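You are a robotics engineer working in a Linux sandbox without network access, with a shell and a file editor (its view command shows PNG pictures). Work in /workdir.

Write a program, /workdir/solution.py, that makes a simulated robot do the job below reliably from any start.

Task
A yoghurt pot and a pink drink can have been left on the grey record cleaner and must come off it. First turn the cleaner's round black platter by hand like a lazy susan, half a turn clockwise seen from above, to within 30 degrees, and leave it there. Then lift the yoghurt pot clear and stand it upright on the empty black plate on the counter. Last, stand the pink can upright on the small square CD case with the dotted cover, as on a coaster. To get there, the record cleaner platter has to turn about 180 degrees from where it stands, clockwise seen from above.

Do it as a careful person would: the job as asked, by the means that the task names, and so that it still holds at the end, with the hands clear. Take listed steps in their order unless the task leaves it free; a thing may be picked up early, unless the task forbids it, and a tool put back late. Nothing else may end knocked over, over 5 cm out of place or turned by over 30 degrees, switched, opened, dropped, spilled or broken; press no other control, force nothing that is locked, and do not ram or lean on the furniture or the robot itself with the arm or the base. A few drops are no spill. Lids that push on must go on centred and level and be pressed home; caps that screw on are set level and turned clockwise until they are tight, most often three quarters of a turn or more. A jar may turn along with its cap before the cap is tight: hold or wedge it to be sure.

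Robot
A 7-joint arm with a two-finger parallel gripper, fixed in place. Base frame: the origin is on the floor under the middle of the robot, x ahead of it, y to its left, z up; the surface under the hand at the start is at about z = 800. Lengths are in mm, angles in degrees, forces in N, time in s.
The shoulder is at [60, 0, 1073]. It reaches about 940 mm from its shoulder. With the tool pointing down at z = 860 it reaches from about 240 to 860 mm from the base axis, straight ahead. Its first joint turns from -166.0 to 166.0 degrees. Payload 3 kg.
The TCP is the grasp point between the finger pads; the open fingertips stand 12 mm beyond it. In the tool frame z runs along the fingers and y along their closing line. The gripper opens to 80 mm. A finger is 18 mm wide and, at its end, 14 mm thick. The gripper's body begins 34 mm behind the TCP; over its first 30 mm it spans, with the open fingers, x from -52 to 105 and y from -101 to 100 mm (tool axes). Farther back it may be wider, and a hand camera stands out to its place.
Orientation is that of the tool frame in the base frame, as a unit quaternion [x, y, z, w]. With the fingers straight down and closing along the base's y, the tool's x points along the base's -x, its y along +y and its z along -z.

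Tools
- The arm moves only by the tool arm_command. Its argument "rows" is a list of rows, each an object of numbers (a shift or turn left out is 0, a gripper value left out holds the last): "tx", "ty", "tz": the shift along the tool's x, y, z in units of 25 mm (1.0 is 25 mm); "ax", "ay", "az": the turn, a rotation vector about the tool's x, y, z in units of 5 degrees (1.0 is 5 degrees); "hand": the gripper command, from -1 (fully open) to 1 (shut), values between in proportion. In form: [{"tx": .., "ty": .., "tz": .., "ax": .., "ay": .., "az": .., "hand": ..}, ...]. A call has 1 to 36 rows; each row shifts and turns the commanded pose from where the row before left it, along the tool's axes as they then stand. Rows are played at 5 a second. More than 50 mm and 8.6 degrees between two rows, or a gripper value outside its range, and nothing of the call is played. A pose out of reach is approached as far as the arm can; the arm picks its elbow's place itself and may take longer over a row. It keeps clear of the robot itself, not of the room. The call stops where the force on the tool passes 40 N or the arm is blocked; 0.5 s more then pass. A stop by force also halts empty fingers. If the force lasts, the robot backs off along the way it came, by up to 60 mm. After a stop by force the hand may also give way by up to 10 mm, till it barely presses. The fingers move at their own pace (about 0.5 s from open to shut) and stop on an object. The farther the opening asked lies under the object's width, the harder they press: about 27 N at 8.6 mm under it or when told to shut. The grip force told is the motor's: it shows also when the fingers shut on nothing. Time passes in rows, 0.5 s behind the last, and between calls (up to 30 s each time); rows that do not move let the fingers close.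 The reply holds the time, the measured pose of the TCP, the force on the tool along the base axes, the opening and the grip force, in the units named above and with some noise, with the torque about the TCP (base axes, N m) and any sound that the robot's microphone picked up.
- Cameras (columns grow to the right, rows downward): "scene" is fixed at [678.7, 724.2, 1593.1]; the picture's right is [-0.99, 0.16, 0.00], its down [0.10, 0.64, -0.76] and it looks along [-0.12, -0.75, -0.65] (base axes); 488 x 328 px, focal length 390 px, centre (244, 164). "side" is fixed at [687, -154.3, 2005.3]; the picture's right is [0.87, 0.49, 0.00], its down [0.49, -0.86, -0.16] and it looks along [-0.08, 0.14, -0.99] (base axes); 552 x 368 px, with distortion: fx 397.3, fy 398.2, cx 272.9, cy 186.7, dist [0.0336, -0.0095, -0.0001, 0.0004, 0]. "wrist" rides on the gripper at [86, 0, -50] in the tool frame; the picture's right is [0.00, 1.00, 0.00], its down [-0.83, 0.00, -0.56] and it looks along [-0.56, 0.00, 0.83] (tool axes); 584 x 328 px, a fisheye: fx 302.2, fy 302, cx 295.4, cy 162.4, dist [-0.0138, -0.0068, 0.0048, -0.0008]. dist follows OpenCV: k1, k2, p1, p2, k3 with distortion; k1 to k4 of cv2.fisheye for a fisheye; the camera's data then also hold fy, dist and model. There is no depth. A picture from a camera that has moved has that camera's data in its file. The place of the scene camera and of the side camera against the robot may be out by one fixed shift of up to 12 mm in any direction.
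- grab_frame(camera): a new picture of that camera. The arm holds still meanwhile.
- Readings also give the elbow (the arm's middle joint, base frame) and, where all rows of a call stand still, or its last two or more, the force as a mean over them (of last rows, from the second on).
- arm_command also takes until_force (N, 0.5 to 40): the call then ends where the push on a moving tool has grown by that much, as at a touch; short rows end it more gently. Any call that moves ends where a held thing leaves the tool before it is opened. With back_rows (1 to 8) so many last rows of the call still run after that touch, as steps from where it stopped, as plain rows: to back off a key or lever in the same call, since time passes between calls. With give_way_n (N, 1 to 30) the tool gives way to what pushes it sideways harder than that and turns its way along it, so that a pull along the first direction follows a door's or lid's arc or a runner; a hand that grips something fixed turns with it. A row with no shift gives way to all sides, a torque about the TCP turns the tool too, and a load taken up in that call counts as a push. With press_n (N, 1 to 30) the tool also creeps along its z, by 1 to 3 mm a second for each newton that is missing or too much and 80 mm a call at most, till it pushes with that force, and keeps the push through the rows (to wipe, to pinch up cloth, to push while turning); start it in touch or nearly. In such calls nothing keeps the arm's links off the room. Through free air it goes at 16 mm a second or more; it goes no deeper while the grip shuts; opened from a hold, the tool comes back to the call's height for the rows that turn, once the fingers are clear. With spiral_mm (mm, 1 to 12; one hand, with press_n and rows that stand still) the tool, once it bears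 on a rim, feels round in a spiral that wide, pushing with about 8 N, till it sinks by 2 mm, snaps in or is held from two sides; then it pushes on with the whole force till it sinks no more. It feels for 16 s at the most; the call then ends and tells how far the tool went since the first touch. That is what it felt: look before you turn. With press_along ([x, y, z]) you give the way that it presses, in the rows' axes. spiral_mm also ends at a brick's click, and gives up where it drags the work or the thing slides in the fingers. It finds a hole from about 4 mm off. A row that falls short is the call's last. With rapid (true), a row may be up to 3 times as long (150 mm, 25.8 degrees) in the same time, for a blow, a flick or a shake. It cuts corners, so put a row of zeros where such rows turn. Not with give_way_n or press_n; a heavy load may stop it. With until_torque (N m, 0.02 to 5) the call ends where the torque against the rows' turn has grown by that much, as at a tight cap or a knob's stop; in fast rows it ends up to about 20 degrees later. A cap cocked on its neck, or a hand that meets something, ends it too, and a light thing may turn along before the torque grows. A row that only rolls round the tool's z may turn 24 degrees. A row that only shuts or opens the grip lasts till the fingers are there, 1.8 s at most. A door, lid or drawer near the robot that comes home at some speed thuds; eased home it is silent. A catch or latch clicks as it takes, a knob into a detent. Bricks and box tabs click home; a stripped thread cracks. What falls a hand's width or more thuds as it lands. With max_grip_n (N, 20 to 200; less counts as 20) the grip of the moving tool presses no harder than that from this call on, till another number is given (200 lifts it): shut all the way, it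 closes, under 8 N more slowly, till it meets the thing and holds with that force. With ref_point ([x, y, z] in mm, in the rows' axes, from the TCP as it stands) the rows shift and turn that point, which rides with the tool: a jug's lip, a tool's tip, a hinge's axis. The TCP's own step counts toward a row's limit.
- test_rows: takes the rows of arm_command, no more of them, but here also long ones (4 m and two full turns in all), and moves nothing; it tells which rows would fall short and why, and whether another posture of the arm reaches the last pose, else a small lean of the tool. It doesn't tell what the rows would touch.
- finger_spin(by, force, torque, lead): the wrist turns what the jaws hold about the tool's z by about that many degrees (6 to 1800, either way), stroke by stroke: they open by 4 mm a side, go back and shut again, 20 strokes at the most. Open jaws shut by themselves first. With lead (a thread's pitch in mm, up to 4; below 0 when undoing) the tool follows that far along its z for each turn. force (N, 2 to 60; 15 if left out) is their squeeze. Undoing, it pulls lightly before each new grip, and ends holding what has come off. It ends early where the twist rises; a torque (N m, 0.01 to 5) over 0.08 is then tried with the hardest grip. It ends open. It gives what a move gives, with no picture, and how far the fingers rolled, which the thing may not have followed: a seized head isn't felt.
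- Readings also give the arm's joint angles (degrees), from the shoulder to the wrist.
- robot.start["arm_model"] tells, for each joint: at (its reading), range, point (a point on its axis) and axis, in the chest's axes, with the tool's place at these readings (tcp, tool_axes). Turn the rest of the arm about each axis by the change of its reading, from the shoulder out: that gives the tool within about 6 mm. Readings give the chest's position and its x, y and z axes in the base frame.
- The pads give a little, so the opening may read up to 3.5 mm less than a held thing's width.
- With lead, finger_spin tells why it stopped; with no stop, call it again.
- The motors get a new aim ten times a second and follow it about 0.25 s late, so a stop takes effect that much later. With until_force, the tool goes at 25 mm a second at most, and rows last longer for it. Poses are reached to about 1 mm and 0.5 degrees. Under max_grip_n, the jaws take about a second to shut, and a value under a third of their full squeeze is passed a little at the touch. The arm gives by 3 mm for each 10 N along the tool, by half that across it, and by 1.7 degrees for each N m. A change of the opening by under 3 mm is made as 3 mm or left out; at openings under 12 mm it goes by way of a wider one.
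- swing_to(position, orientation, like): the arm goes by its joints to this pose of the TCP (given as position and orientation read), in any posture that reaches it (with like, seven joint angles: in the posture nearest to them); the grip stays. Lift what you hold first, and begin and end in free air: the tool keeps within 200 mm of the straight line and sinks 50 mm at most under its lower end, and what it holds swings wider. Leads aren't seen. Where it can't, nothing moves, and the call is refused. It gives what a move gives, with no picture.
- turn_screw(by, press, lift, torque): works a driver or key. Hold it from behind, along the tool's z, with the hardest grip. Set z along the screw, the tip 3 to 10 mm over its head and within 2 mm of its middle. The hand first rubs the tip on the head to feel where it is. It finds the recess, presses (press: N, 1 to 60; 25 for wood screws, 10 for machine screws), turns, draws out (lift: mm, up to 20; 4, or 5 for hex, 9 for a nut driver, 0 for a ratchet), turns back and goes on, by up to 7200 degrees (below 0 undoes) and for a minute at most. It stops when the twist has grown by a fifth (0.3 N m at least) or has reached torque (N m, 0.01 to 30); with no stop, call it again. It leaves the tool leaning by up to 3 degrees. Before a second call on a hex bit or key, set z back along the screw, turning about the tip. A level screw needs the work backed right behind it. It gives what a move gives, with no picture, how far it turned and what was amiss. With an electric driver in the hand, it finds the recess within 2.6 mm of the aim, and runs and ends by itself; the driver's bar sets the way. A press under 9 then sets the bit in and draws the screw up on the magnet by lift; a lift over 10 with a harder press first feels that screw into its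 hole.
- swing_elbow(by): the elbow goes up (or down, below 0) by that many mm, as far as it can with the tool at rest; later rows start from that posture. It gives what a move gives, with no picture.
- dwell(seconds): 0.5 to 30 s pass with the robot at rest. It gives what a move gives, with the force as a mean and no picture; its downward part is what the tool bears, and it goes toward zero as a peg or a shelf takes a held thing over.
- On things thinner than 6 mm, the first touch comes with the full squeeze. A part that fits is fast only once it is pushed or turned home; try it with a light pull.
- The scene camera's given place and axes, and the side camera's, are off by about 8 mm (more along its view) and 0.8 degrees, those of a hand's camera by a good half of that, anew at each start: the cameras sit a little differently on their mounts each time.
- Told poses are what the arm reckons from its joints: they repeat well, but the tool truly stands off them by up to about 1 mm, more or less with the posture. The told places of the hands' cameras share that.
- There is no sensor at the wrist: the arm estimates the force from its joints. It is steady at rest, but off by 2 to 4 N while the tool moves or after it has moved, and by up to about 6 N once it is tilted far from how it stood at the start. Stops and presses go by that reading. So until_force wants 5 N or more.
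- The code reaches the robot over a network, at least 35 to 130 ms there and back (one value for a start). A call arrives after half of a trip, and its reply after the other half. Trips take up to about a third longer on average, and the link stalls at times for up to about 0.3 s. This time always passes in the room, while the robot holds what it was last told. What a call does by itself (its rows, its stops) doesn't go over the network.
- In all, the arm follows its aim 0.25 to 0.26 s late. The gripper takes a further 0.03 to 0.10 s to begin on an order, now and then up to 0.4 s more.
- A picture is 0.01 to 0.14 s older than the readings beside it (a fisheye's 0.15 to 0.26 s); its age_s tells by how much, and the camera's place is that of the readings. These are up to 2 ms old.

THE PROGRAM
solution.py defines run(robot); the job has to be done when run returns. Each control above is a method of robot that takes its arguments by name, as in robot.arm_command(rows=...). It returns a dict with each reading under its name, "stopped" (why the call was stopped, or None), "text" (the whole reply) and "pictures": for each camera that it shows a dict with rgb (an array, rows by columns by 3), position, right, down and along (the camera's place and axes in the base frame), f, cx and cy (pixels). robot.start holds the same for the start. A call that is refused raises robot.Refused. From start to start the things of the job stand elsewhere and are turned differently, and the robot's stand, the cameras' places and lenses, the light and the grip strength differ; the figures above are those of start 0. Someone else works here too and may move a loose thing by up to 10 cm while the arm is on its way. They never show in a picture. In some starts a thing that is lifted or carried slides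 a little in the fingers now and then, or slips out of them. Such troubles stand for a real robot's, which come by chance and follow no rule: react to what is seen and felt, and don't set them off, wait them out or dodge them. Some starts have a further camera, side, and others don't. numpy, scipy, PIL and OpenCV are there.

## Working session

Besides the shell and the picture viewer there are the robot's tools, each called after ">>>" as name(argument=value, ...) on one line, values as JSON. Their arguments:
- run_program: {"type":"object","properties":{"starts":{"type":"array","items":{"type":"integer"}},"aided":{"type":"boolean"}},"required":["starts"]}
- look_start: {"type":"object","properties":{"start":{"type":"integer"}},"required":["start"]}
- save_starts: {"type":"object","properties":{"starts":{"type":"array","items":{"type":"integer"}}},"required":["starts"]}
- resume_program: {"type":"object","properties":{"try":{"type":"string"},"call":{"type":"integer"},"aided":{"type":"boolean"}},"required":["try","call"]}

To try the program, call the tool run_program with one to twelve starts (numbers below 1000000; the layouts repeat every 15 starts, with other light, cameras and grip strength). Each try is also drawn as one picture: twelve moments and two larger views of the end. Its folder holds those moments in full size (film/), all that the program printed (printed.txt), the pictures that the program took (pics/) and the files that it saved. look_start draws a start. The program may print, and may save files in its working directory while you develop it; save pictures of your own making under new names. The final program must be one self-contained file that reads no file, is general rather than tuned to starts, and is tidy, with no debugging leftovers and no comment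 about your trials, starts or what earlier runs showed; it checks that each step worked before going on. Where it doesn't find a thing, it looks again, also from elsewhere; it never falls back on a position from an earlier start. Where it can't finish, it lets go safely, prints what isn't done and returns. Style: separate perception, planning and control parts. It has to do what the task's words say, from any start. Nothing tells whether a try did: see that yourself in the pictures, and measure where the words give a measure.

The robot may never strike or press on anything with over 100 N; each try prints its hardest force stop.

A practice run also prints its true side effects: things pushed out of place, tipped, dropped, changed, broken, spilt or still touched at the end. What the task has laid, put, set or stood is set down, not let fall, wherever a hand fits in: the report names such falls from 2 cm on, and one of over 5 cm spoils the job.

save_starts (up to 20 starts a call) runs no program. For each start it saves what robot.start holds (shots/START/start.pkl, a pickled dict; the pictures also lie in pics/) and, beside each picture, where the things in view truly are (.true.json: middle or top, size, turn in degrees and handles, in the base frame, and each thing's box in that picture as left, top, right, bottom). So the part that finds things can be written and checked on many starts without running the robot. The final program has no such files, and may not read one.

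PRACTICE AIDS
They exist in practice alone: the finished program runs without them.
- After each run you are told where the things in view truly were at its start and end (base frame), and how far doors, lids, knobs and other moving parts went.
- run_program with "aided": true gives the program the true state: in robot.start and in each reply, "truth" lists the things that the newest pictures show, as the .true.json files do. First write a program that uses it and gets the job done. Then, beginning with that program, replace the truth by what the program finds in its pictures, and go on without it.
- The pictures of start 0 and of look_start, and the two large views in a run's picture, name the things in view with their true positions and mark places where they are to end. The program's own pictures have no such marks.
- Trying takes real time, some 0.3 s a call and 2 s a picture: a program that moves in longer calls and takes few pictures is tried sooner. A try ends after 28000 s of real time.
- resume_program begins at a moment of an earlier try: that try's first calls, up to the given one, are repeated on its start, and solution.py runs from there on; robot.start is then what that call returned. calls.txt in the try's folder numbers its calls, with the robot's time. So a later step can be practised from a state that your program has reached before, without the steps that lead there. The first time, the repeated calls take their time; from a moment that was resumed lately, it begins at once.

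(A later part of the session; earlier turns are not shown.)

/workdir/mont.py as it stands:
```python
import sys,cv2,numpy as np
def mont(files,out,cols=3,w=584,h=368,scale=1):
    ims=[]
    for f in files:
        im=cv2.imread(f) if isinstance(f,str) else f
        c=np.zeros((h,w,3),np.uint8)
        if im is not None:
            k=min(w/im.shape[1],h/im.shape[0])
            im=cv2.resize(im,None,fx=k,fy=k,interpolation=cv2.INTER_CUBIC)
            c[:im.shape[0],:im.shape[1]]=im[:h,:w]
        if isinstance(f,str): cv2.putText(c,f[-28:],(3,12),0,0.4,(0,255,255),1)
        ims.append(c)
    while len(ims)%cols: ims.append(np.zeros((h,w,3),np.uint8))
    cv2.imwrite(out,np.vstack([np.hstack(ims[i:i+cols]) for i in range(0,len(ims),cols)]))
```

View /workdir/v/m0.png

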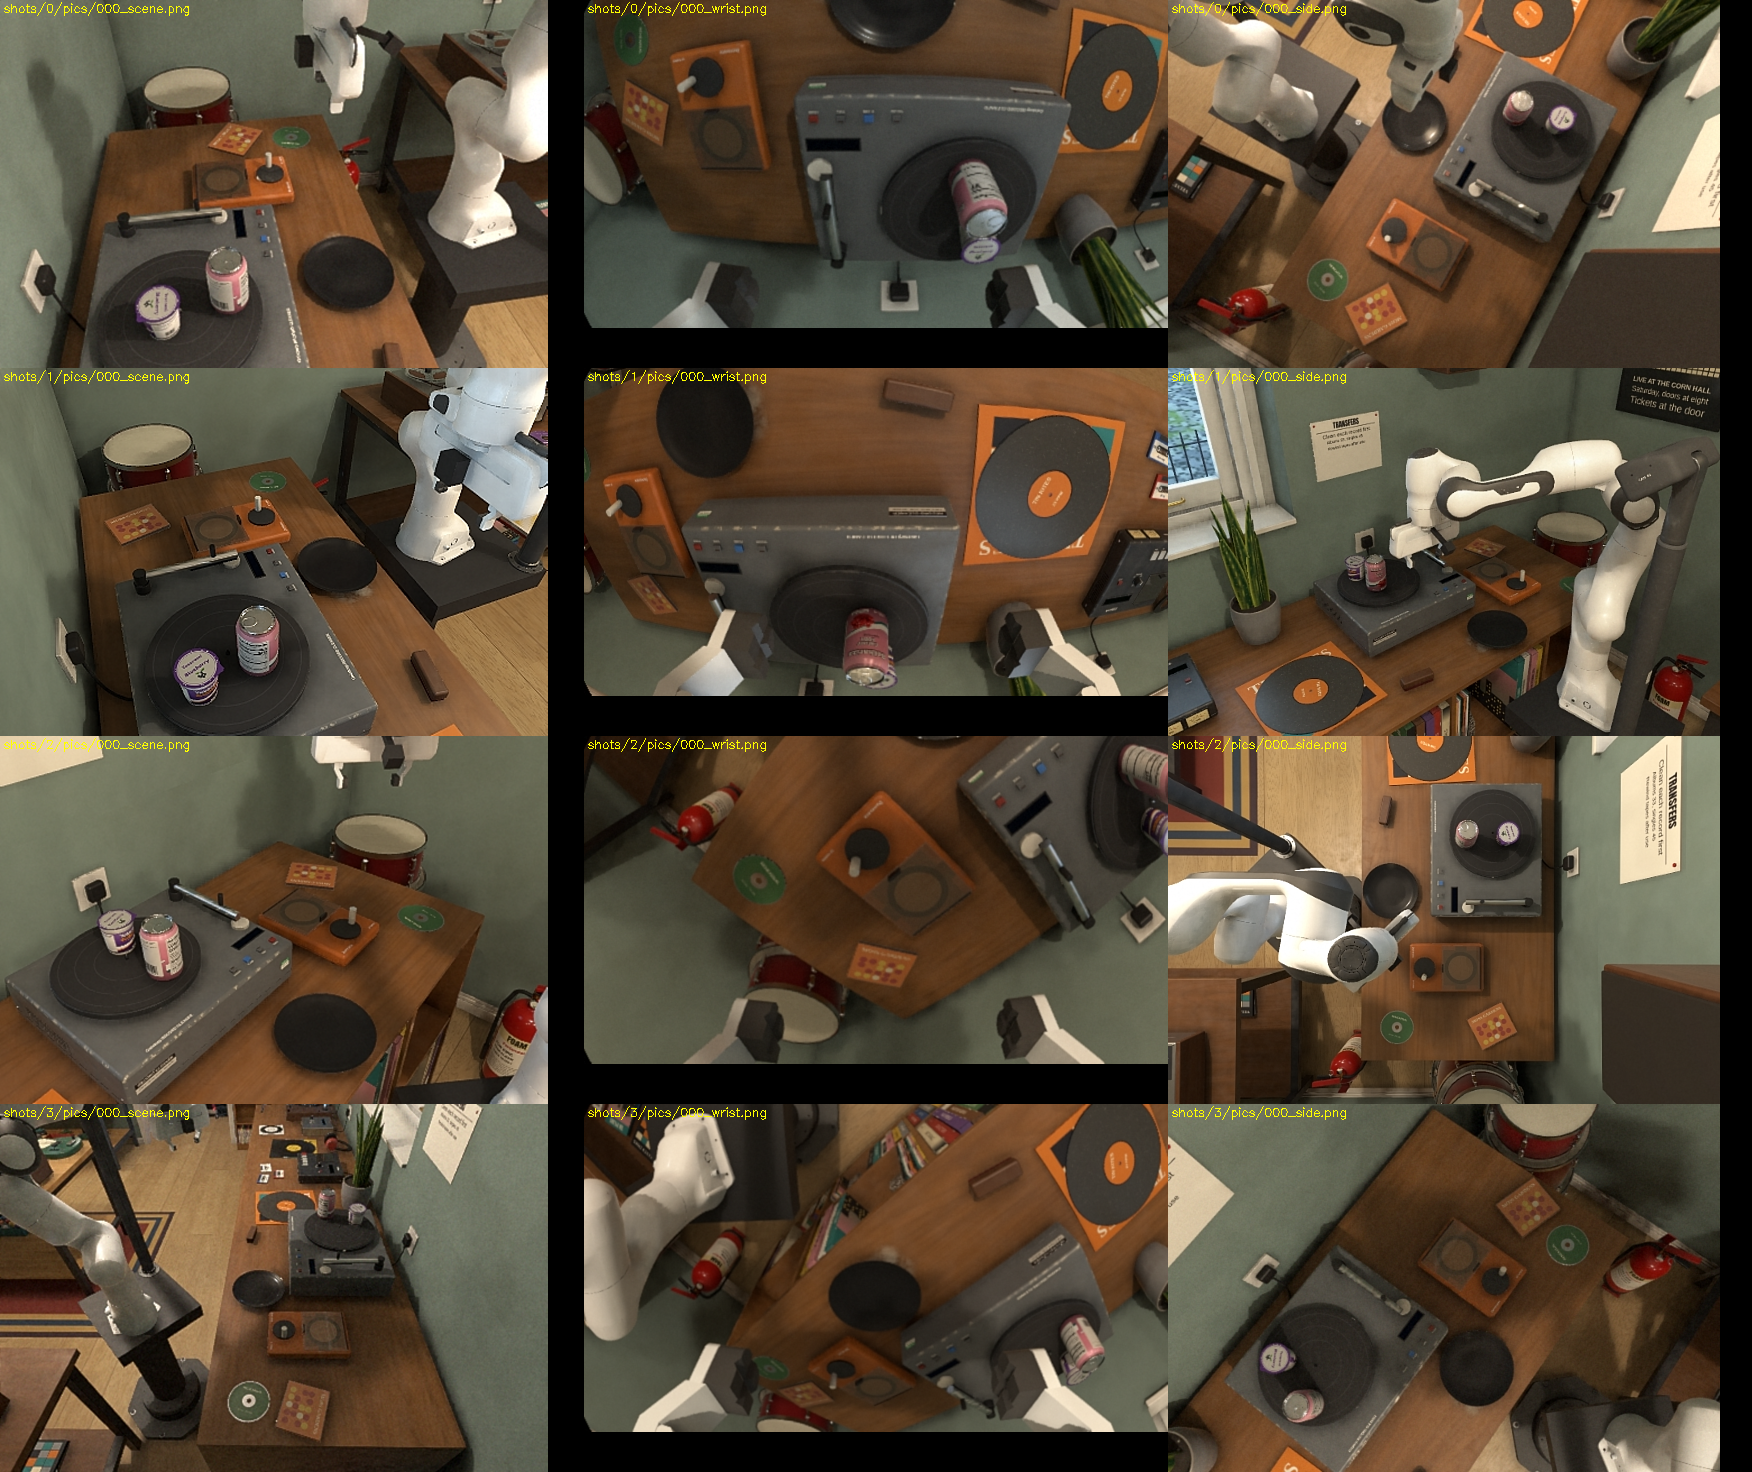

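View /workdir/v/m1.png

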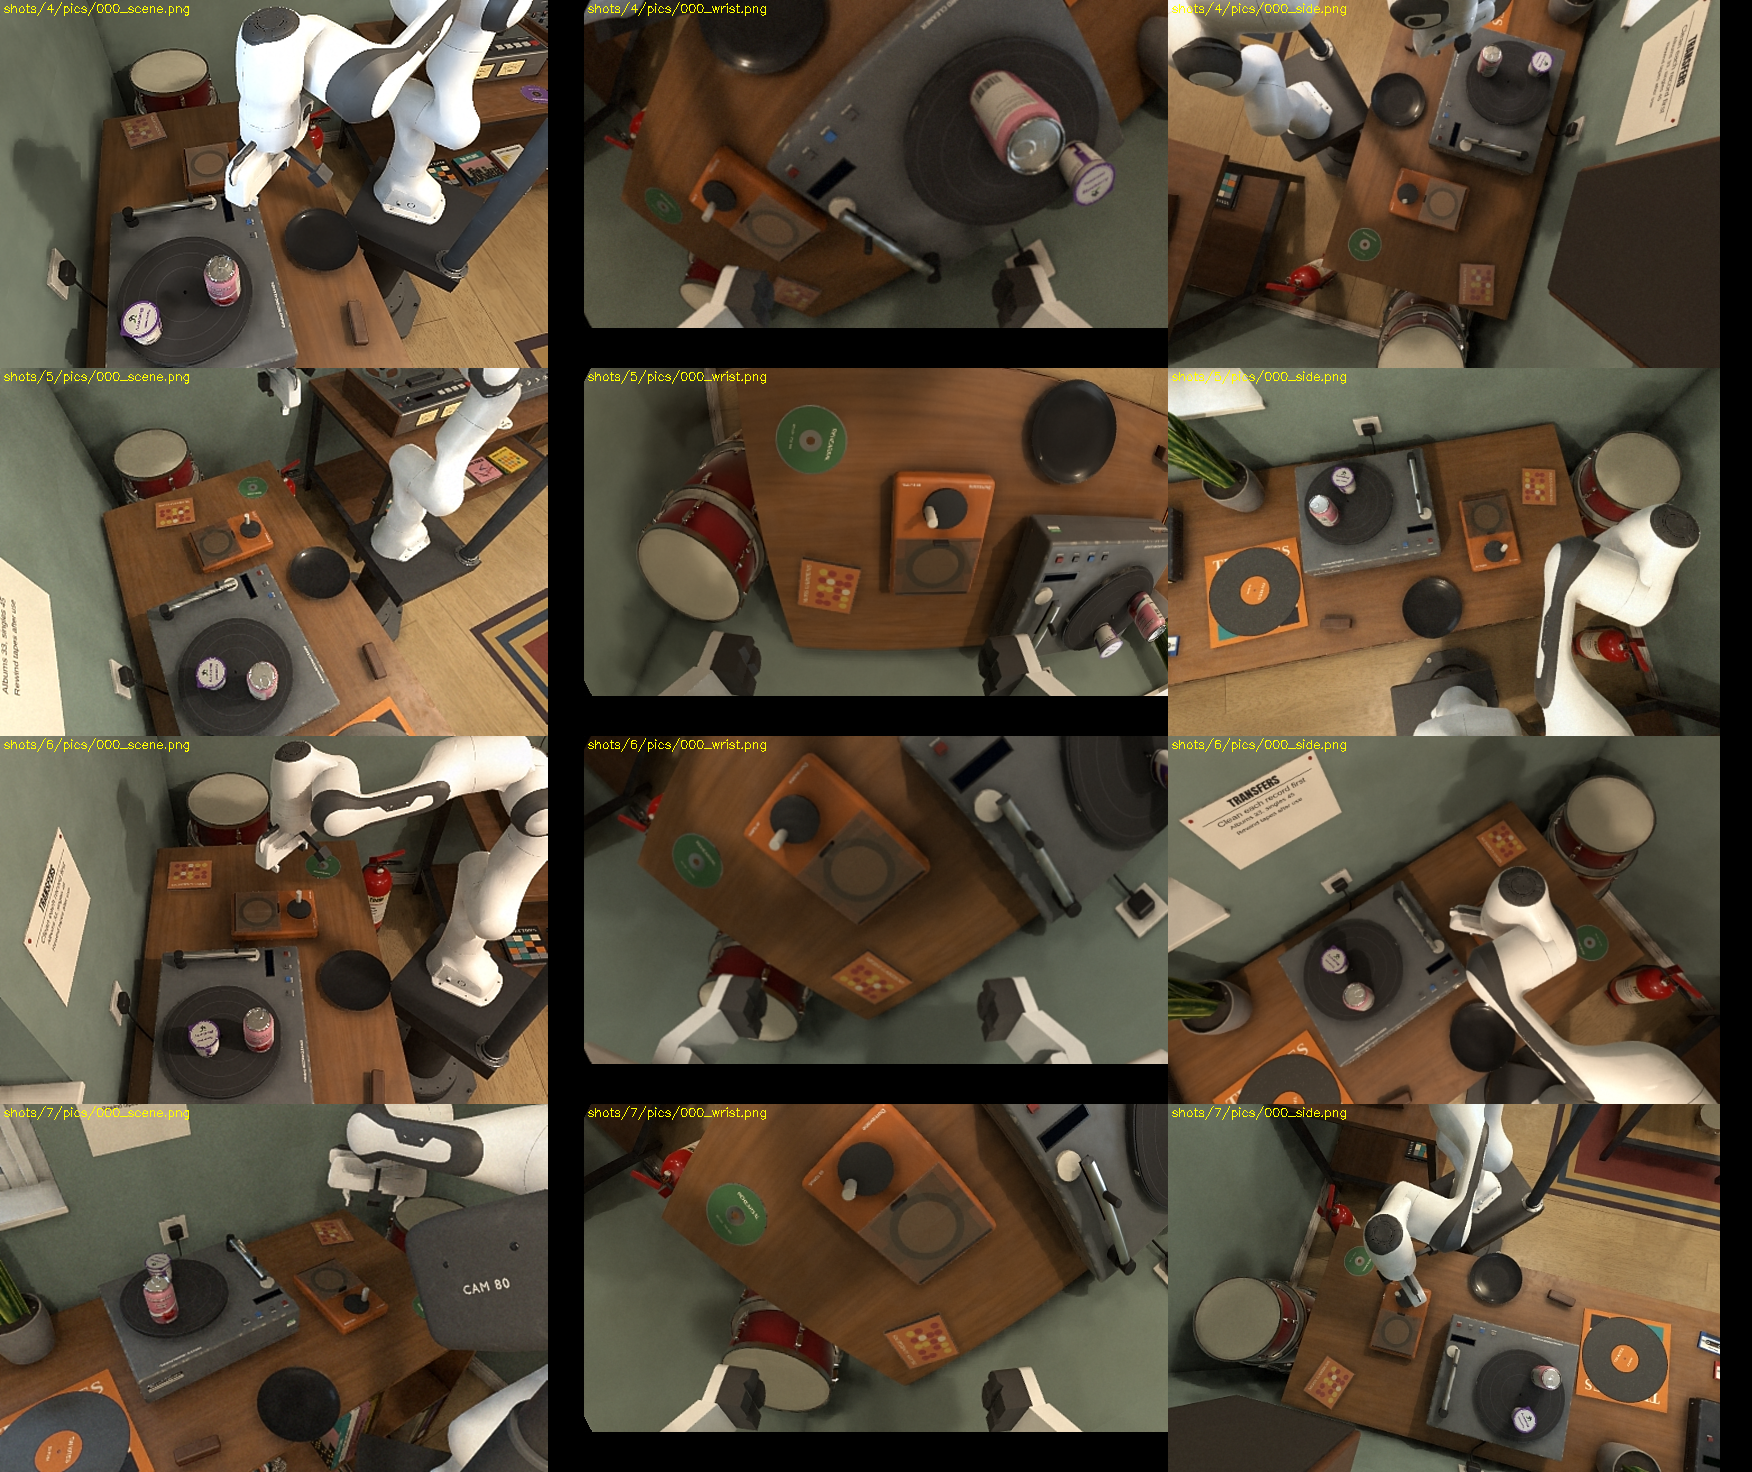

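```bash
cd /workdir; python3 -c "
import cv2,numpy as np
from mont import *
def crop(s,c,b,k=4):
    im=cv2.imread(f'shots/{s}/pics/000_{c}.png')[b[1]:b[3],b[0]:b[2]]
    im=(255*(im/255.)**0.7).astype(np.uint8)
    return im
mont([crop(2,'scene',(0,110,280,310)),crop(4,'wrist',(290,0,584,220)),crop(1,'scene',(80,150,340,328)),crop(4,'scene',(70,170,300,328))],'v/z.png',cols=2,w=880,h=620)
"
```

```text
(no output)
```

View /workdir/v/z.png

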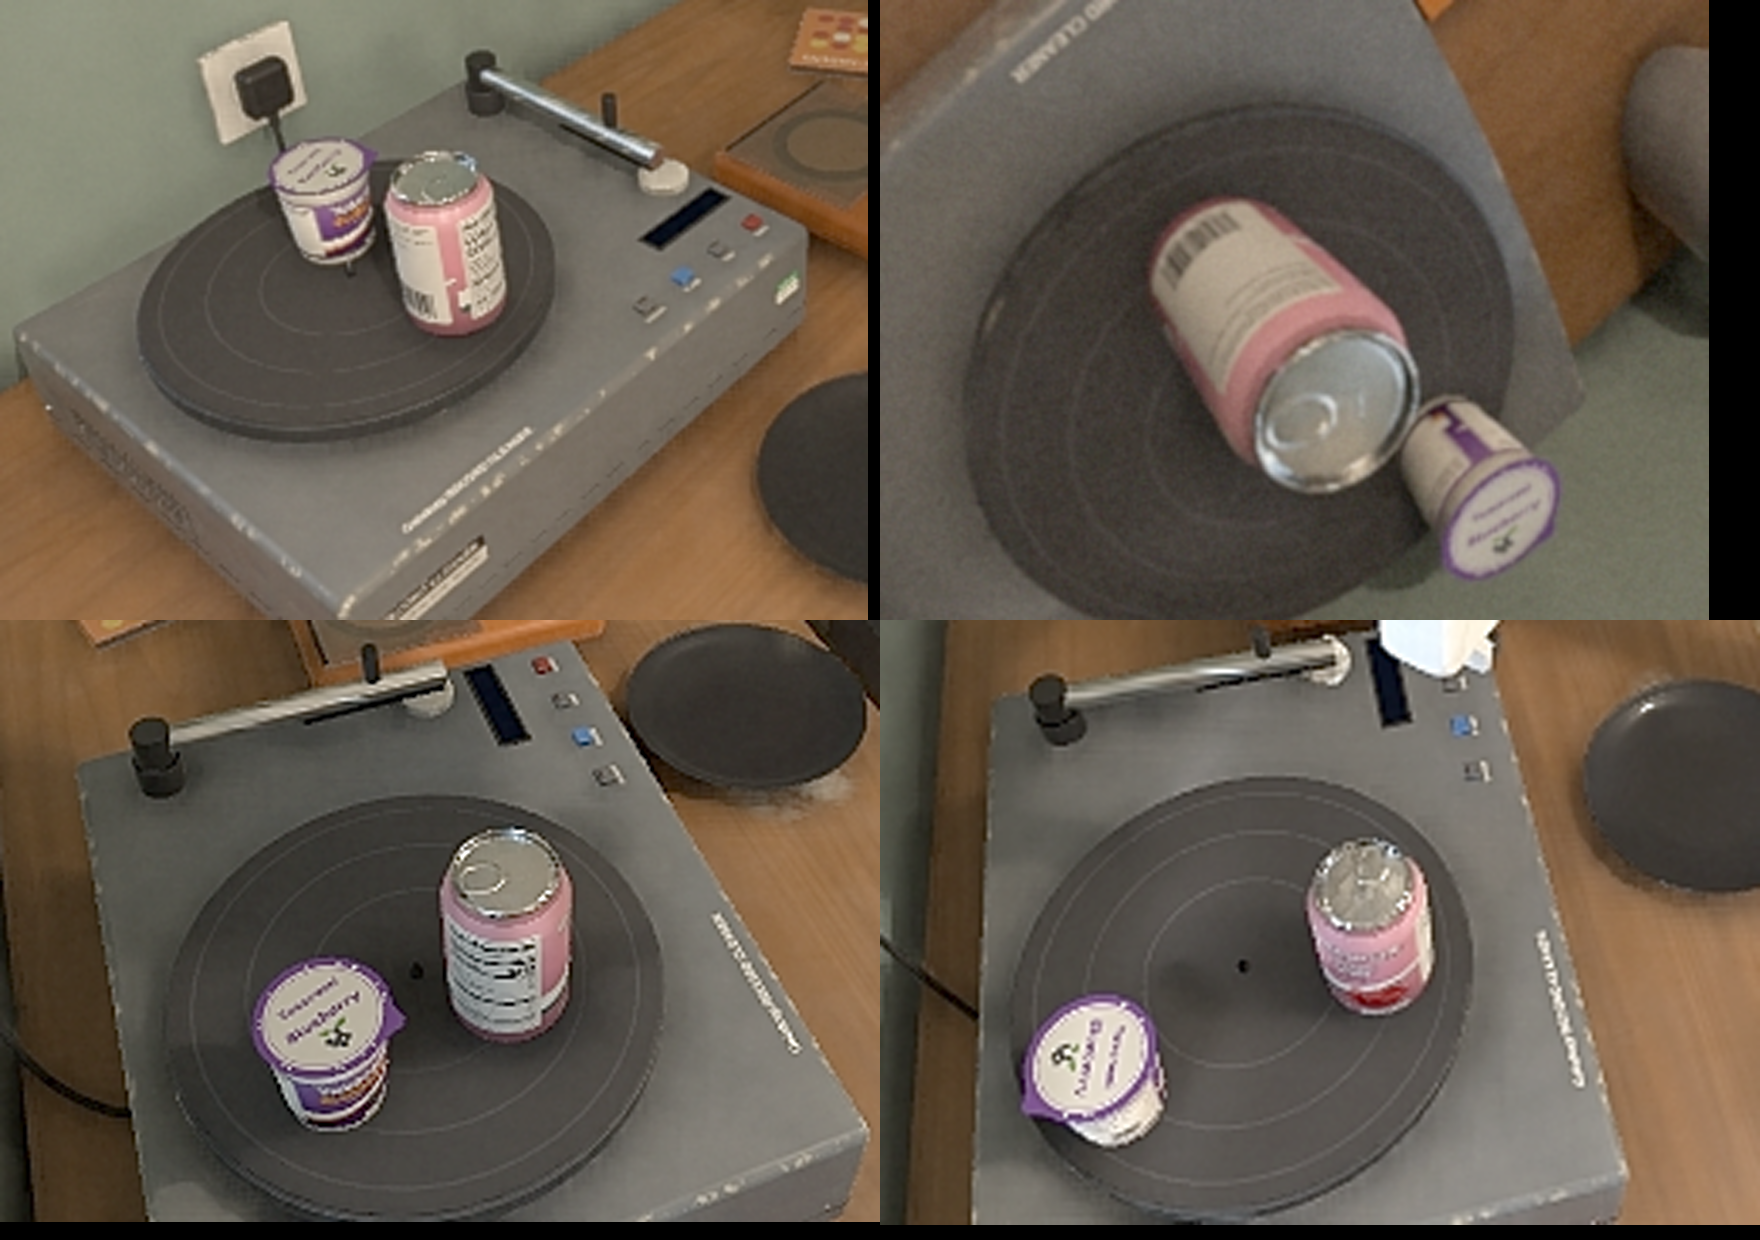

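```bash
cd /workdir; python3 -c "
import cv2,numpy as np
from mont import *
def crop(s,c,b,k=4):
    im=cv2.imread(f'shots/{s}/pics/000_{c}.png')[b[1]:b[3],b[0]:b[2]]
    im=(255*(im/255.)**0.8).astype(np.uint8)
    return im
mont([crop(0,'scene',(240,0,390,120)),crop(1,'scene',(350,0,488,170)),crop(4,'scene',(180,40,330,200)),crop(1,'side',(190,70,330,210)),crop(7,'scene',(270,0,410,120)),crop(6,'scene',(210,0,350,130))],'v/z.png',cols=3,w=500,h=500)
"
```

```text
(no output)
```

View /workdir/v/z.png

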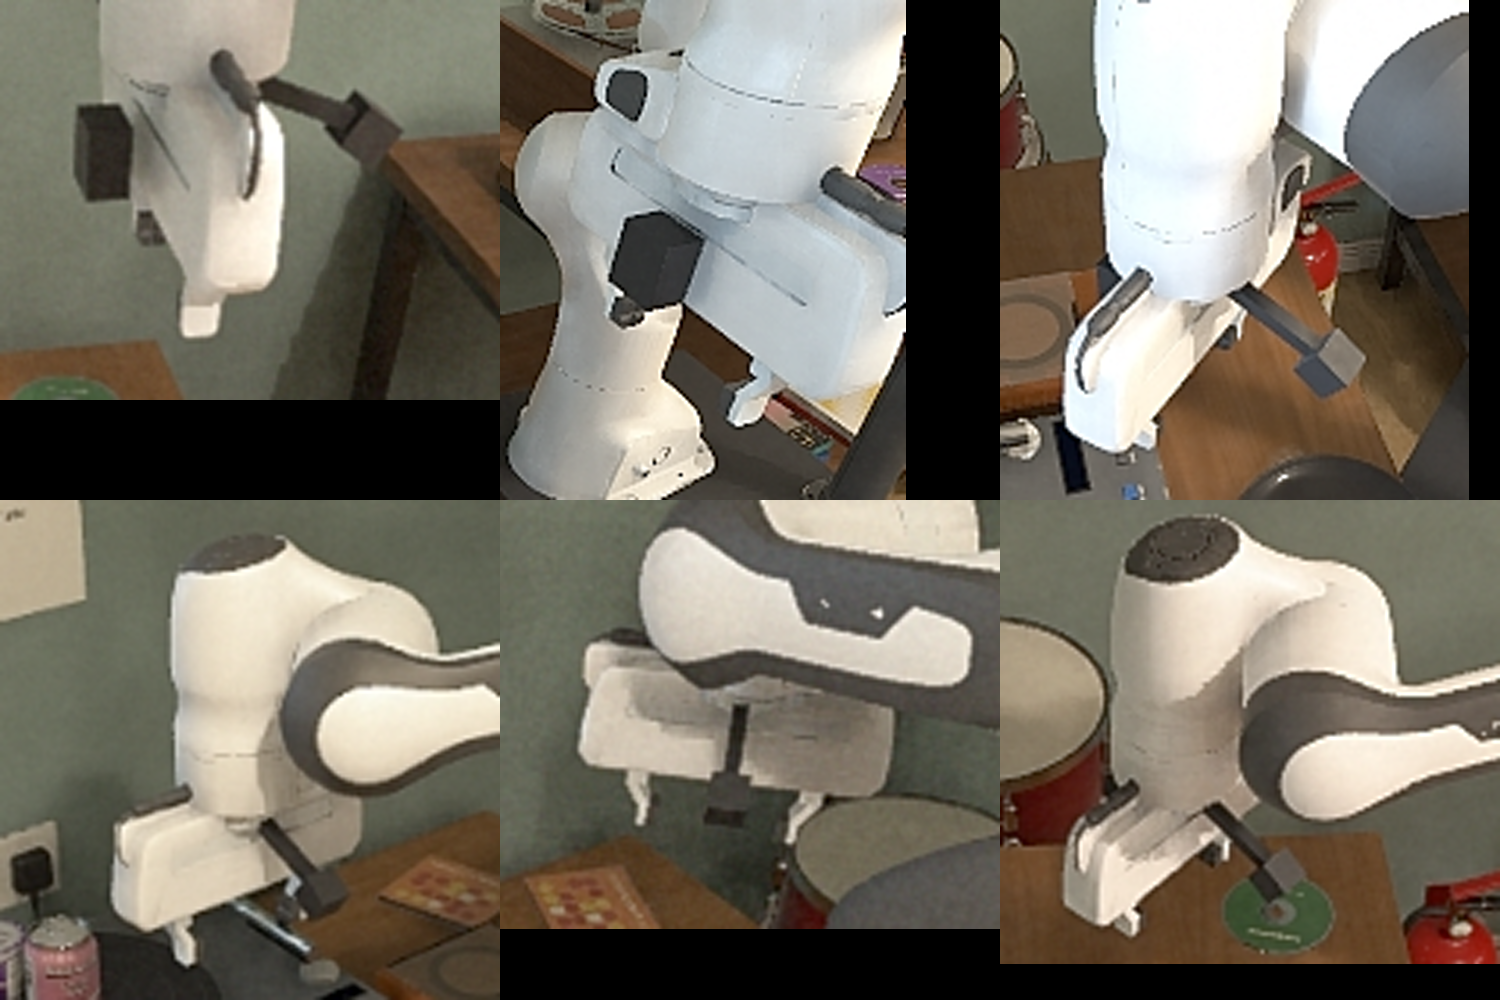

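```bash
mkdir -p /workdir/dev; cd /workdir; cat > dev/base0.py <<'E'
import numpy as np, cv2, pickle
from scipy.spatial.transform import Rotation as Rot
UP=np.array([0,0,1.])
def unit(a): return np.array([np.cos(np.radians(a)),np.sin(np.radians(a)),0.])
def toolR(lean_dir,tilt,roll):
    """z leans by tilt toward lean_dir; roll 0: camera toward -lean_dir; roll = joint-7 sense"""
    u=unit(lean_dir); t=np.radians(tilt)
    z=u*np.sin(t)-UP*np.cos(t); x=-u*np.cos(t)-UP*np.sin(t); y=np.cross(z,x)
    return np.c_[x,y,z]@Rot.from_euler('z',roll,degrees=True).as_matrix()
class Arm:
    def __init__(s,robot):
        s.r=robot; s.take(robot.start); s.hand=-1
    def take(s,rep):
        s.rep=rep; s.p=np.array(rep['position'],float); s.R=Rot.from_quat(rep['orientation']).as_matrix()
        return rep
    def rows(s,poses,step=45,ang=8):
        p,R=s.p,s.R; out=[]
        for P,Q in poses:
            P=np.array(P,float)
            rv=Rot.from_matrix(R.T@Q).as_rotvec()
            n=max(1,int(np.ceil(max(np.linalg.norm(P-p)/step,np.degrees(np.linalg.norm(rv))/ang))))
            d=(P-p)/n; dR=Rot.from_rotvec(rv/n).as_matrix()
            for i in range(n):
                t=R.T@d/25; a=np.degrees(rv/n)/5
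                out.append(dict(tx=t[0],ty=t[1],tz=t[2],ax=a[0],ay=a[1],az=a[2],hand=s.hand))
                R=R@dR
            p=P
        return [{k:float(v) for k,v in r.items()} for r in out]
    def go(s,poses,step=45,ang=8,still=1,**kw):
        rows=s.rows(poses,step,ang)+[dict(hand=float(s.hand))]*still
        for i in range(0,len(rows),36):
            rep=s.take(s.r.arm_command(rows=rows[i:i+36],**kw))
            if rep['stopped']: break
        P,Q=poses[-1]
        print('go',np.round(P,1),'err',np.round(s.p-P,1),round(np.degrees(Rot.from_matrix(s.R.T@Q).magnitude()),2),'F',rep['force'],'q',rep['joint angles'],'t',rep['time'],'w',rep['grip_width'],rep['grip_force'],rep['stopped'])
        return rep
    def grip(s,h,n=4,**kw):
        s.hand=h; rep=s.take(s.r.arm_command(rows=[dict(hand=float(h))]*n,**kw)); print('grip',h,rep['grip_width'],rep['grip_force'],rep['force'],rep['time']); return rep
def az(p): return np.degrees(np.arctan2(p[1],p[0]-60))
E
cat > dev/e1.py <<'E'
def run(robot):
    A=Arm(robot); T={t['name']:t for t in robot.start['truth']}
    log=[]
    def look(c='wrist'):
        rep=robot.grab_frame(camera=c); log.append(rep)
        for t in rep['truth']: T[t['name']]=t
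        print('look',list(rep['pictures']),rep['time'],{k:(T[k]['centre'],T[k].get('now')) for k in ('record cleaner platter','drink can','yoghurt pot')})
    C=np.array(T['record cleaner platter']['pivot']); a=az(C)
    rep=A.go([(C-unit(a)*150+UP*300,toolR(a,10,0))])
    print(rep['text']); print(rep.keys(),list(rep['pictures']))
    print(robot.test_rows(rows=A.rows([(C+unit(a)*300,toolR(a,10,0))],400,90)))
    look()
    A.go([(A.p,toolR(a,20,-90)),(C-unit(a)*90+UP*230,toolR(a,34,-180))])
    look()
    A.go([(C-unit(a)*50+UP*170,toolR(a,40,-180))])
    look()
    A.go([(C-unit(a)*150+UP*230,toolR(a,20,-90)),(C-unit(a)*150+UP*230,toolR(a,0,0))])
    A.hand=1
    can=np.array(T['drink can']['centre']); b=np.degrees(np.arctan2(*(can-C)[1::-1]))
    r=138; b0=a+180+90; print(a,b,b0)
    def pose(b,h):
        d=(b-(a+180)+180)%360-180
        R=toolR(a+d*0.5,25,0)
        return C+unit(b)*r+UP*h-R[:,2]*12+UP*4,R
    A.go([pose(b0,200)]); A.go([pose(b0,15)])
    A.go([pose(b0,-8)],step=5,until_force=6,still=0)
    print(robot.dwell(seconds=0.6)['text'])
    h=A.p[2]-pose(b0,0)[0][2]; print('h',h)
    look('scene')
    for k in range(3):
        A.go([pose(b0-k*30-3*i,h-1) for i in range(1,11)]); look('scene')
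    A.go([(A.p+UP*30,A.R)]); look('scene'); look()
    pickle.dump(log,open('log.pkl','wb'))
E
cat dev/base0.py dev/e1.py > solution.py
```

```text
(no output)
```

>>> run_program(starts=[0], aided=true)

```text
start 0: the program crashed; ended at 2 s after 3 calls; force stops 0; side effects: none; picture: runs/002_start0/film.png
truly, at the start (base frame, mm): record cleaner platter middle [768.0, 290.0, 924.0], turned to -0.0 degrees (shut 0.0, open 360.0); yoghurt pot middle [795.0, 314.0, 966.0], turned 90.0 degrees; side plate middle [418.0, 166.0, 810.0], turned -175.0 degrees; drink can middle [682.0, 283.0, 989.0], turned 21.0 degrees; compact disc case middle [614.0, -391.0, 805.0], turned -122.0 degrees; record cleaner fluid button middle [600.0, 130.0, 913.0], slid to -0.0 (shut 0.0, open 2.0); record cleaner vacuum button middle [600.0, 170.0, 913.0], slid to -0.0 (shut 0.0, open 2.0); record cleaner turn button middle [600.0, 90.0, 913.0], slid to -0.0 (shut 0.0, open 2.0); record cleaner power button middle [600.0, 50.0, 913.0], slid to -0.0 (shut 0.0, open 2.0); record cleaner velvet lips middle [731.0, 65.0, 935.0], slid to -0.0 (shut 0.0, open 4.0); record cleaner suction arm middle [795.0, 65.0, 948.0], turned to 0.0 degrees (shut 0.0, open 50.0)
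truly, at the end (base frame, mm): record cleaner platter middle [768.0, 290.0, 924.0], turned to -0.0 degrees (shut 0.0, open 360.0); yoghurt pot middle [795.0, 314.0, 966.0], turned 90.0 degrees; side plate middle [418.0, 166.0, 810.0], turned -175.0 degrees; drink can middle [682.0, 283.0, 989.0], turned 21.0 degrees; compact disc case middle [614.0, -391.0, 805.0], turned -122.0 degrees; record cleaner vacuum button middle [600.0, 170.0, 913.0], slid to -0.0 (shut 0.0, open 2.0); record cleaner fluid button middle [600.0, 130.0, 913.0], slid to -0.0 (shut 0.0, open 2.0); record cleaner turn button middle [600.0, 90.0, 913.0], slid to -0.0 (shut 0.0, open 2.0); record cleaner velvet lips middle [731.0, 65.0, 935.0], slid to -0.0 (shut 0.0, open 4.0); record cleaner power button middle [600.0, 50.0, 913.0], slid to -0.0 (shut 0.0, open 2.0); record cleaner suction arm middle [795.0, 65.0, 948.0], turned to 0.0 degrees (shut 0.0, open 50.0); record cleaner middle [750.0, 240.0, 867.0], turned -90.0 degrees
truly, parts that move: record cleaner platter turns from 0 (shut) to 360 (open) degrees: -0 at the start, -0 to -0 on the way, -0 at the end; record cleaner fluid button slides from 0 (shut) to 2 (open) mm: -0 at the start, -0 to -0 on the way, -0 at the end; record cleaner vacuum button slides from 0 (shut) to 2 (open) mm: -0 at the start, -0 to -0 on the way, -0 at the end; record cleaner turn button slides from 0 (shut) to 2 (open) mm: -0 at the start, -0 to -0 on the way, -0 at the end; record cleaner power button slides from 0 (shut) to 2 (open) mm: -0 at the start, -0 to -0 on the way, -0 at the end; record cleaner velvet lips slides from 0 (shut) to 4 (open) mm: -0 at the start, -0 to -0 on the way, -0 at the end; record cleaner suction arm turns from 0 (shut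) to 50 (open) degrees: 0 at the start, 0 to 0 on the way, 0 at the end
 932.0], 'now': -0.0, 'shut_open': [0.0, 360.0]}, {'name': 'yoghurt pot', 'centre': [795.0, 314.0, 966.0], 'size': [68.0, 68.0, 67.0], 'yaw': 90.0, 'tilt': 0, 'foot_top_z': [932.0, 999.0]}, {'name': 'side plate', 'centre': [418.0, 166.0, 810.0], 'size': [200.0, 197.0, 20.0], 'yaw': -175.0, 'tilt': 0, 'foot_top_z': [800.0, 820.0]}, {'name': 'drink can', 'centre': [682.0, 283.0, 989.0], 'size': [66.0, 66.0, 115.0], 'yaw': 21.0, 'tilt': 0, 'foot_top_z': [932.0, 1047.0]}, {'name': 'compact disc case', 'centre': [614.0, -391.0, 805.0], 'size': [142.0, 125.0, 10.0], 'yaw': -122.0, 'tilt': 0, 'foot_top_z': [800.0, 810.0]}, {'name': 'record cleaner vacuum button', 'centre': [600.0, 170.0, 913.0], 'handles': [[600.0, 170.0, 916.0]], 'moves': 'slides', 'axis': [0.0, 0.0, -1.0], 'now': -0.0, 'shut_open': [0.0, 2.0]}, {'name': 'record cleaner fluid button', 'centre': [600.0, 130.0, 913.0], 'handles': [[600.0, 130.0, 916.0]], 'moves': 'slides', 'axis': [0.0, 0.0, -1.0], 'now': -0.0, 'shut_open': [0.0, 2.0]}, {'name': 'record cleaner turn button', 'centre': [600.0, 90.0, 913.0], 'handles': [[600.0, 90.0, 916.0]], 'moves': 'slides', 'axis': [0.0, 0.0, -1.0], 'now': -0.0, 'shut_open': [0.0, 2.0]}, {'name': 'record cleaner velvet lips', 'centre': [731.0, 65.0, 935.0], 'moves': 'slides', 'axis': [0.0, 0.0, 1.0], 'now': -0.0, 'shut_open': [0.0, 4.0]}, {'name': 'record cleaner power button', 'centre': [600.0, 50.0, 913.0], 'handles': [[600.0, 50.0, 916.0]], 'moves': 'slides', 'axis': [0.0, 0.0, -1.0], 'now': -0.0, 'shut_open': [0.0, 2.0]}, {'name': 'record cleaner suction arm', 'centre': [795.0, 65.0, 948.0], 'handles': [[730.0, 65.0, 973.0]], 'moves': 'turns', 'axis': [0.0, 0.0, -1.0], 'pivot': [880.0, 65.0, 940.0], 'now':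 0.0, 'shut_open': [0.0, 50.0]}, {'name': 'record cleaner', 'centre': [750.0, 240.0, 867.0], 'size': [440.0, 370.0, 134.0], 'yaw': -90.0, 'tilt': 0, 'foot_top_z': [800.0, 934.0]}], 'pictures': {}}
Traceback (most recent call last):
  File "solution.py", line 51, in run
    look()
    ~~~~^^
  File "solution.py", line 46, in look
    print('look',list(rep['pictures']),rep['time'],{k:(T[k]['centre'],T[k].get('now')) for k in ('record cleaner platter','drink can','yoghurt pot')})
                                       ~~~^^^^^^^^
KeyError: 'time'
```

```bash
cd /workdir; ls runs/002_start0 runs/002_start0/*/; cut -c1-900 runs/002_start0/printed.txt | grep -v '^truth' | head -30; cat runs/002_start0/calls.txt | cut -c1-200
```

```text
runs/002_start0:
calls.txt
film
film.png
pics
printed.txt
solution.py

runs/002_start0/film/:
00_0s.png
01_0s.png
02_0s.png
03_0s.png
04_0s.png
05_0s.png
06_2s.png
07_2s.png
08_2s.png
09_2s.png
10_2s.png
11_2s.png

runs/002_start0/pics/:
000_scene.json
000_scene.png
000_side.json
000_side.png
000_wrist.json
000_wrist.png
003_wrist.json
003_wrist.png
go [ 629.2  233.1 1232. ] err [-0.3  0.3 -0.7] 0.13 F [2.5, 1.7, -1.4] q [17.5, 3.5, 5.0, 93.2, -0.5, 73.4, 0.5] t 1.6 w 80.0 0.1 None
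time: 1.6
position: [628.9, 233.4, 1231.3]
orientation: [-0.192, 0.978, 0.016, 0.085]
force: [2.5, 1.7, -1.4]
wrist_torque: [-0.26, 0.27, -0.07]
grip_width: 80.0
grip_force: 0.1
joint angles: [17.5, 3.5, 5.0, 93.2, -0.5, 73.4, 0.5]
elbow: [154.9, 36.8, 1382.8]
joints allow a turn about the tool's z of: [110.0, -210.0]
chest position: [0.2, 0.0, 1073.0]
chest axes: [[1.0, 0.0, 0.0], [0.0, 1.0, 0.0], [0.0, 0.0, 1.0]]
dict_keys(['stopped', 'text', 'time', 'position', 'orientation', 'force', 'wrist_torque', 'grip_width', 'grip_force', 'joint angles', 'elbow', "joints allow a turn about the tool's z of", 'chest position', 'chest axes', 'truth', 'pictures']) []
{'stopped': None, 'text': 'would fall short: row 1, 2 (row 1: the arm is stretched; short by 39.0 mm and 0.0 degrees; no clear posture reaches the last pose from here)', 'would fall short': 'row 1, 2 (row 1: the arm is stretched; short by 39.0 mm and 0.0 degrees; no clear posture reaches the last pose from here)', 'truth': [{'name': 'record cleaner platter', 'centre': [768.0, 290.0, 924.0], 'moves': 'turns', 'axis': [0.0, 0.0, -1.0], 'pivot': [768.0, 290.0, 932.0], 'now': -0.0, 'shut_open': [0.0, 360.0]}, {'name': 'yoghurt pot', 'centre': [795.0, 314.0, 966.0], 'size': [68.0, 68.0, 67.0], 'yaw': 90.0, 'tilt': 0, 'foot_top_z': [932.0, 999.0]}, {'name': 'side plate', 'centre': [418.0, 166.0, 810.0], 'size': [200.0, 197.0, 20.0], 'yaw': -175.0, 'tilt': 0, 'foot_top_z': [800.0, 820.0]}, {'name': 'drink can', 'centre': [682.0, 283.0, 989.0], 'size': [66.0, 66.0, 115.0], 'yaw': 21.0, 'tilt': 0
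Traceback (most recent call last):
  File "solution.py", line 51, in run
    look()
    ~~~~^^
  File "solution.py", line 46, in look
    print('look',list(rep['pictures']),rep['time'],{k:(T[k]['centre'],T[k].get('now')) for k in ('record cleaner platter','drink can','yoghurt pot')})
                                       ~~~^^^^^^^^
KeyError: 'time'
1 1.6 s arm_command
2 1.7 s test_rows
3 1.8 s grab_frame
```

```bash
cd /workdir; sed -i "s/list(rep\['pictures'\]),rep\['time'\],/list(rep['pictures']),/; /print(robot.test_rows/d; /print(rep\['text'\]); print(rep.keys/d" dev/e1.py; cat dev/base0.py dev/e1.py > solution.py
```

```text
(no output)
```

>>> run_program(starts=[0], aided=true)

```text
start 0: the program ran to its end; ended at 28 s after 21 calls; force stops 3, the hardest at 48 N; side effects: washer was pushed out of place; side plate was pushed out of place; washer arm was changed; yoghurt cup was dragged, not carried; picture: runs/003_start0/film.png
truly, at the start (base frame, mm): record cleaner platter middle [768.0, 290.0, 924.0], turned to -0.0 degrees (shut 0.0, open 360.0); yoghurt pot middle [795.0, 314.0, 966.0], turned 90.0 degrees; side plate middle [418.0, 166.0, 810.0], turned -175.0 degrees; drink can middle [682.0, 283.0, 989.0], turned 21.0 degrees; compact disc case middle [614.0, -391.0, 805.0], turned -122.0 degrees; record cleaner fluid button middle [600.0, 130.0, 913.0], slid to -0.0 (shut 0.0, open 2.0); record cleaner vacuum button middle [600.0, 170.0, 913.0], slid to -0.0 (shut 0.0, open 2.0); record cleaner turn button middle [600.0, 90.0, 913.0], slid to -0.0 (shut 0.0, open 2.0); record cleaner power button middle [600.0, 50.0, 913.0], slid to -0.0 (shut 0.0, open 2.0); record cleaner velvet lips middle [731.0, 65.0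, 935.0], slid to -0.0 (shut 0.0, open 4.0); record cleaner suction arm middle [795.0, 65.0, 948.0], turned to 0.0 degrees (shut 0.0, open 50.0)
truly, at the end (base frame, mm): record cleaner platter middle [711.0, 295.0, 924.0], turned to -2.4 degrees (shut 0.0, open 360.0); yoghurt pot middle [744.0, 310.0, 966.0], turned 73.0 degrees; side plate middle [347.0, 191.0, 810.0], turned -163.0 degrees; drink can middle [627.0, 313.0, 989.0], turned 5.0 degrees; compact disc case middle [614.0, -391.0, 805.0], turned -122.0 degrees; record cleaner suction arm middle [669.0, 87.0, 948.0], turned to 9.7 degrees (shut 0.0, open 50.0); record cleaner middle [678.0, 253.0, 867.0], turned -109.0 degrees; record cleaner vacuum button middle [513.0, 236.0, 913.0], slid to -0.0 (shut 0.0, open 2.0); record cleaner fluid button middle [500.0, 198.0, 913.0], slid to -0.0 (shut 0.0, open 2.0); record cleaner turn button middle [487.0, 161.0, 913.0], slid to -0.0 (shut 0.0, open 2.0); record cleaner power button middle [474.0, 123.0, 913.0], slid to -0.0 (shut 0.0, open 2.0); record cleaner cord middle [929.0, 187.0, 852.0]; record cleaner plug middle [1010.0, 190.0, 941.0], turned -89.0 degrees; disc polisher lid middle [669.0, -160.0, 842.0], turned to -0.0 degrees (shut 0.0, open 105.0); disc polisher middle [620.0, -160.0, 820.0], turned -90.0 degrees; disc polisher crank middle [542.0, -165.0, 850.0], turned to 0.0 degrees (shut 0.0, open 360.0)
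truly, parts that move: record cleaner platter turns from 0 (shut) to 360 (open) degrees: -0 at the start, -2.4 to 0.1 on the way, -2.4 at the end; record cleaner fluid button slides from 0 (shut) to 2 (open) mm: -0 at the start, -0 to -0 on the way, -0 at the end; record cleaner vacuum button slides from 0 (shut) to 2 (open) mm: -0 at the start, -0 to -0 on the way, -0 at the end; record cleaner turn button slides from 0 (shut) to 2 (open) mm: -0 at the start, -0 to -0 on the way, -0 at the end; record cleaner power button slides from 0 (shut) to 2 (open) mm: -0 at the start, -0 to -0 on the way, -0 at the end; record cleaner velvet lips slides from 0 (shut) to 4 (open) mm: -0 at the start, -0 to -0 on the way, -0 at the end; record cleaner suction arm turns from 0 (shut) to 50 (open) degrees: 0 at the start, 0 to 9.7 on the way, 9.7 at the end; disc polisher lid turns from 0 (shut) to 105 (open) degrees: -0 at the start, -0 to -0 on the way, -0 at the end
: the force on the tool changed by as much as was asked; the commanded pose now lies on the row's line, as far along as the tool got
time: 21.4
position: [818.1, 157.8, 951.8]
orientation: [-0.542, 0.812, 0.119, 0.18]
force: [-0.1, -0.3, 1.1]
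mean force: [-0.04, -0.38, 1.1]
wrist_torque: [-0.07, -0.04, 0.1]
grip_width: 0.0
grip_force: 21.2
joint angles: [6.4, 41.7, 2.5, 78.9, 26.3, 49.1, -74.9]
elbow: [330.0, 34.2, 1254.1]
chest position: [0.1, -0.1, 1073.0]
chest axes: [[1.0, 0.0, 0.0], [0.0, 1.0, 0.0], [0.0, 0.0, 1.0]]
h 4.82430655556027
look ['scene'] {'record cleaner platter': ([768.0, 290.0, 924.0], -0.0), 'drink can': ([682.0, 283.0, 989.0], None), 'yoghurt pot': ([795.0, 314.0, 966.0], None)}
go [746.3 149.2 950.7] err [38.5 -3.9  1.6] 10.81 F [5.4, -0.7, -0.4] q [6.0, 34.4, 2.7, 91.5, 28.5, 43.0, -74.1] t 23.9 w 0.0 0.0 stopped in row 7: the force on the tool passed its limit at 40 N (the readings are from after the stop); the commanded pose is now the measured one
look ['scene'] {'record cleaner platter': ([766.0, 289.0, 924.0], 0.1), 'drink can': ([680.0, 283.0, 989.0], None), 'yoghurt pot': ([794.0, 312.0, 966.0], None)}
go [679.5 177.8 950.7] err [ 99.  -31.1   4.4] 24.32 F [0.5, 0.0, 0.5] q [6.3, 32.7, 2.9, 94.1, 28.6, 40.9, -73.0] t 25.0 w 0.0 0.1 stopped in row 2: the force on the tool passed its limit at 42 N (the readings are from after the stop); the commanded pose is now the measured one
look ['scene'] {'record cleaner platter': ([755.0, 284.0, 924.0], -1.1), 'drink can': ([669.0, 283.0, 989.0], None), 'yoghurt pot': ([784.0, 307.0, 966.0], None)}
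go [635.6 235.8 950.7] err [ 60.9 -66.2   7.1] 20.54 F [2.2, 1.9, 0.0] q [13.7, 19.0, 1.3, 117.9, 31.5, 22.7, -55.0] t 26.7 w 0.0 0.1 stopped in row 5: the force on the tool passed its limit at 48 N (the readings are from after the stop); the commanded pose is now the measured one
look ['scene'] {'record cleaner platter': ([711.0, 295.0, 924.0], -2.4), 'drink can': ([627.0, 313.0, 989.0], None), 'yoghurt pot': ([744.0, 310.0, 966.0], None)}
go [696.5 169.6 987.8] err [-1.  -0.9 -1.2] 1.64 F [2.3, 0.1, 0.5] q [15.4, 16.0, -0.8, 117.9, 27.9, 25.1, -49.8] t 27.8 w 0.0 0.0 None
look ['scene'] {'record cleaner platter': ([711.0, 295.0, 924.0], -2.4), 'drink can': ([627.0, 313.0, 989.0], None), 'yoghurt pot': ([744.0, 310.0, 966.0], None)}
look ['wrist'] {'record cleaner platter': ([711.0, 295.0, 924.0], -2.4), 'drink can': ([627.0, 313.0, 989.0], None), 'yoghurt pot': ([744.0, 310.0, 966.0], None)}
```

```bash
cd /workdir; cut -c1-260 runs/003_start0/printed.txt | grep -v '^truth' | head -14; ls runs/003_start0/pics/*.png;  python3 -c "
from mont import *
import glob
mont(sorted(glob.glob('runs/003_start0/pics/*.png'))[3:9],'v/z.png',cols=3,h=340)"
```

```text
go [ 629.2  233.1 1232. ] err [-0.3  0.3 -0.7] 0.13 F [2.5, 1.7, -1.4] q [17.5, 3.5, 5.0, 93.2, -0.5, 73.4, 0.5] t 1.6 w 80.0 0.1 None
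look ['wrist'] {'record cleaner platter': ([768.0, 290.0, 924.0], -0.0), 'drink can': ([682.0, 283.0, 989.0], None), 'yoghurt pot': ([795.0, 314.0, 966.0], None)}
go [ 684.7  255.9 1162. ] err [ 0.4 -0.4  0.5] 0.3 F [0.6, 2.1, 0.3] q [15.7, 4.3, 6.6, 112.2, -0.6, 29.4, -179.6] t 7.3 w 80.0 0.0 None
look ['wrist'] {'record cleaner platter': ([768.0, 290.0, 924.0], -0.0), 'drink can': ([682.0, 283.0, 989.0], None), 'yoghurt pot': ([795.0, 314.0, 966.0], None)}
go [ 721.7  271.  1102. ] err [0.2 0.4 0.6] 0.38 F [0.6, 0.8, -0.9] q [16.4, 13.7, 5.9, 112.0, -4.9, 14.1, -176.3] t 8.7 w 80.0 0.1 None
look ['wrist'] {'record cleaner platter': ([768.0, 290.0, 924.0], -0.0), 'drink can': ([682.0, 283.0, 989.0], None), 'yoghurt pot': ([795.0, 314.0, 966.0], None)}
go [ 629.2  233.1 1162. ] err [-0.2 -0.2 -0.2] 0.35 F [-0.4, -0.4, -1.2] q [24.2, 9.8, -2.2, 92.5, 0.7, 77.9, -0.4] t 14.6 w 80.0 0.1 None
22.274228001572773 -175.3466484127316 292.27422800157274
go [ 818.3  157.6 1146.9] err [0.2 0.2 0.4] 0.17 F [0.0, 0.4, -0.2] q [7.2, 35.9, -0.5, 60.6, 23.1, 71.9, -65.6] t 17.0 w 0.0 21.2 None
go [818.3 157.6 961.9] err [ 0.6 -0.7  0.1] 0.17 F [-0.3, -1.0, -0.7] q [6.4, 41.1, 2.3, 78.5, 26.2, 50.2, -74.6] t 18.8 w 0.0 20.9 None
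go [818.3 157.6 938.9] err [-0.3  0.2 12.8] 0.2 F [-0.1, -0.4, 1.2] q [6.4, 41.7, 2.4, 78.9, 26.2, 49.2, -74.9] t 20.2 w 0.0 21.3 stopped in row 4: the force on the tool changed by as much as was asked; the commanded pose now lies on the row's line, as far alo
time: 21.4
position: [818.1, 157.8, 951.8]
orientation: [-0.542, 0.812, 0.119, 0.18]
runs/003_start0/pics/000_scene.png
runs/003_start0/pics/000_side.png
runs/003_start0/pics/000_wrist.png
runs/003_start0/pics/002_wrist.png
runs/003_start0/pics/005_wrist.png
runs/003_start0/pics/007_wrist.png
runs/003_start0/pics/015_scene.png
runs/003_start0/pics/017_scene.png
runs/003_start0/pics/019_scene.png
runs/003_start0/pics/021_scene.png
runs/003_start0/pics/023_scene.png
runs/003_start0/pics/024_wrist.png
```

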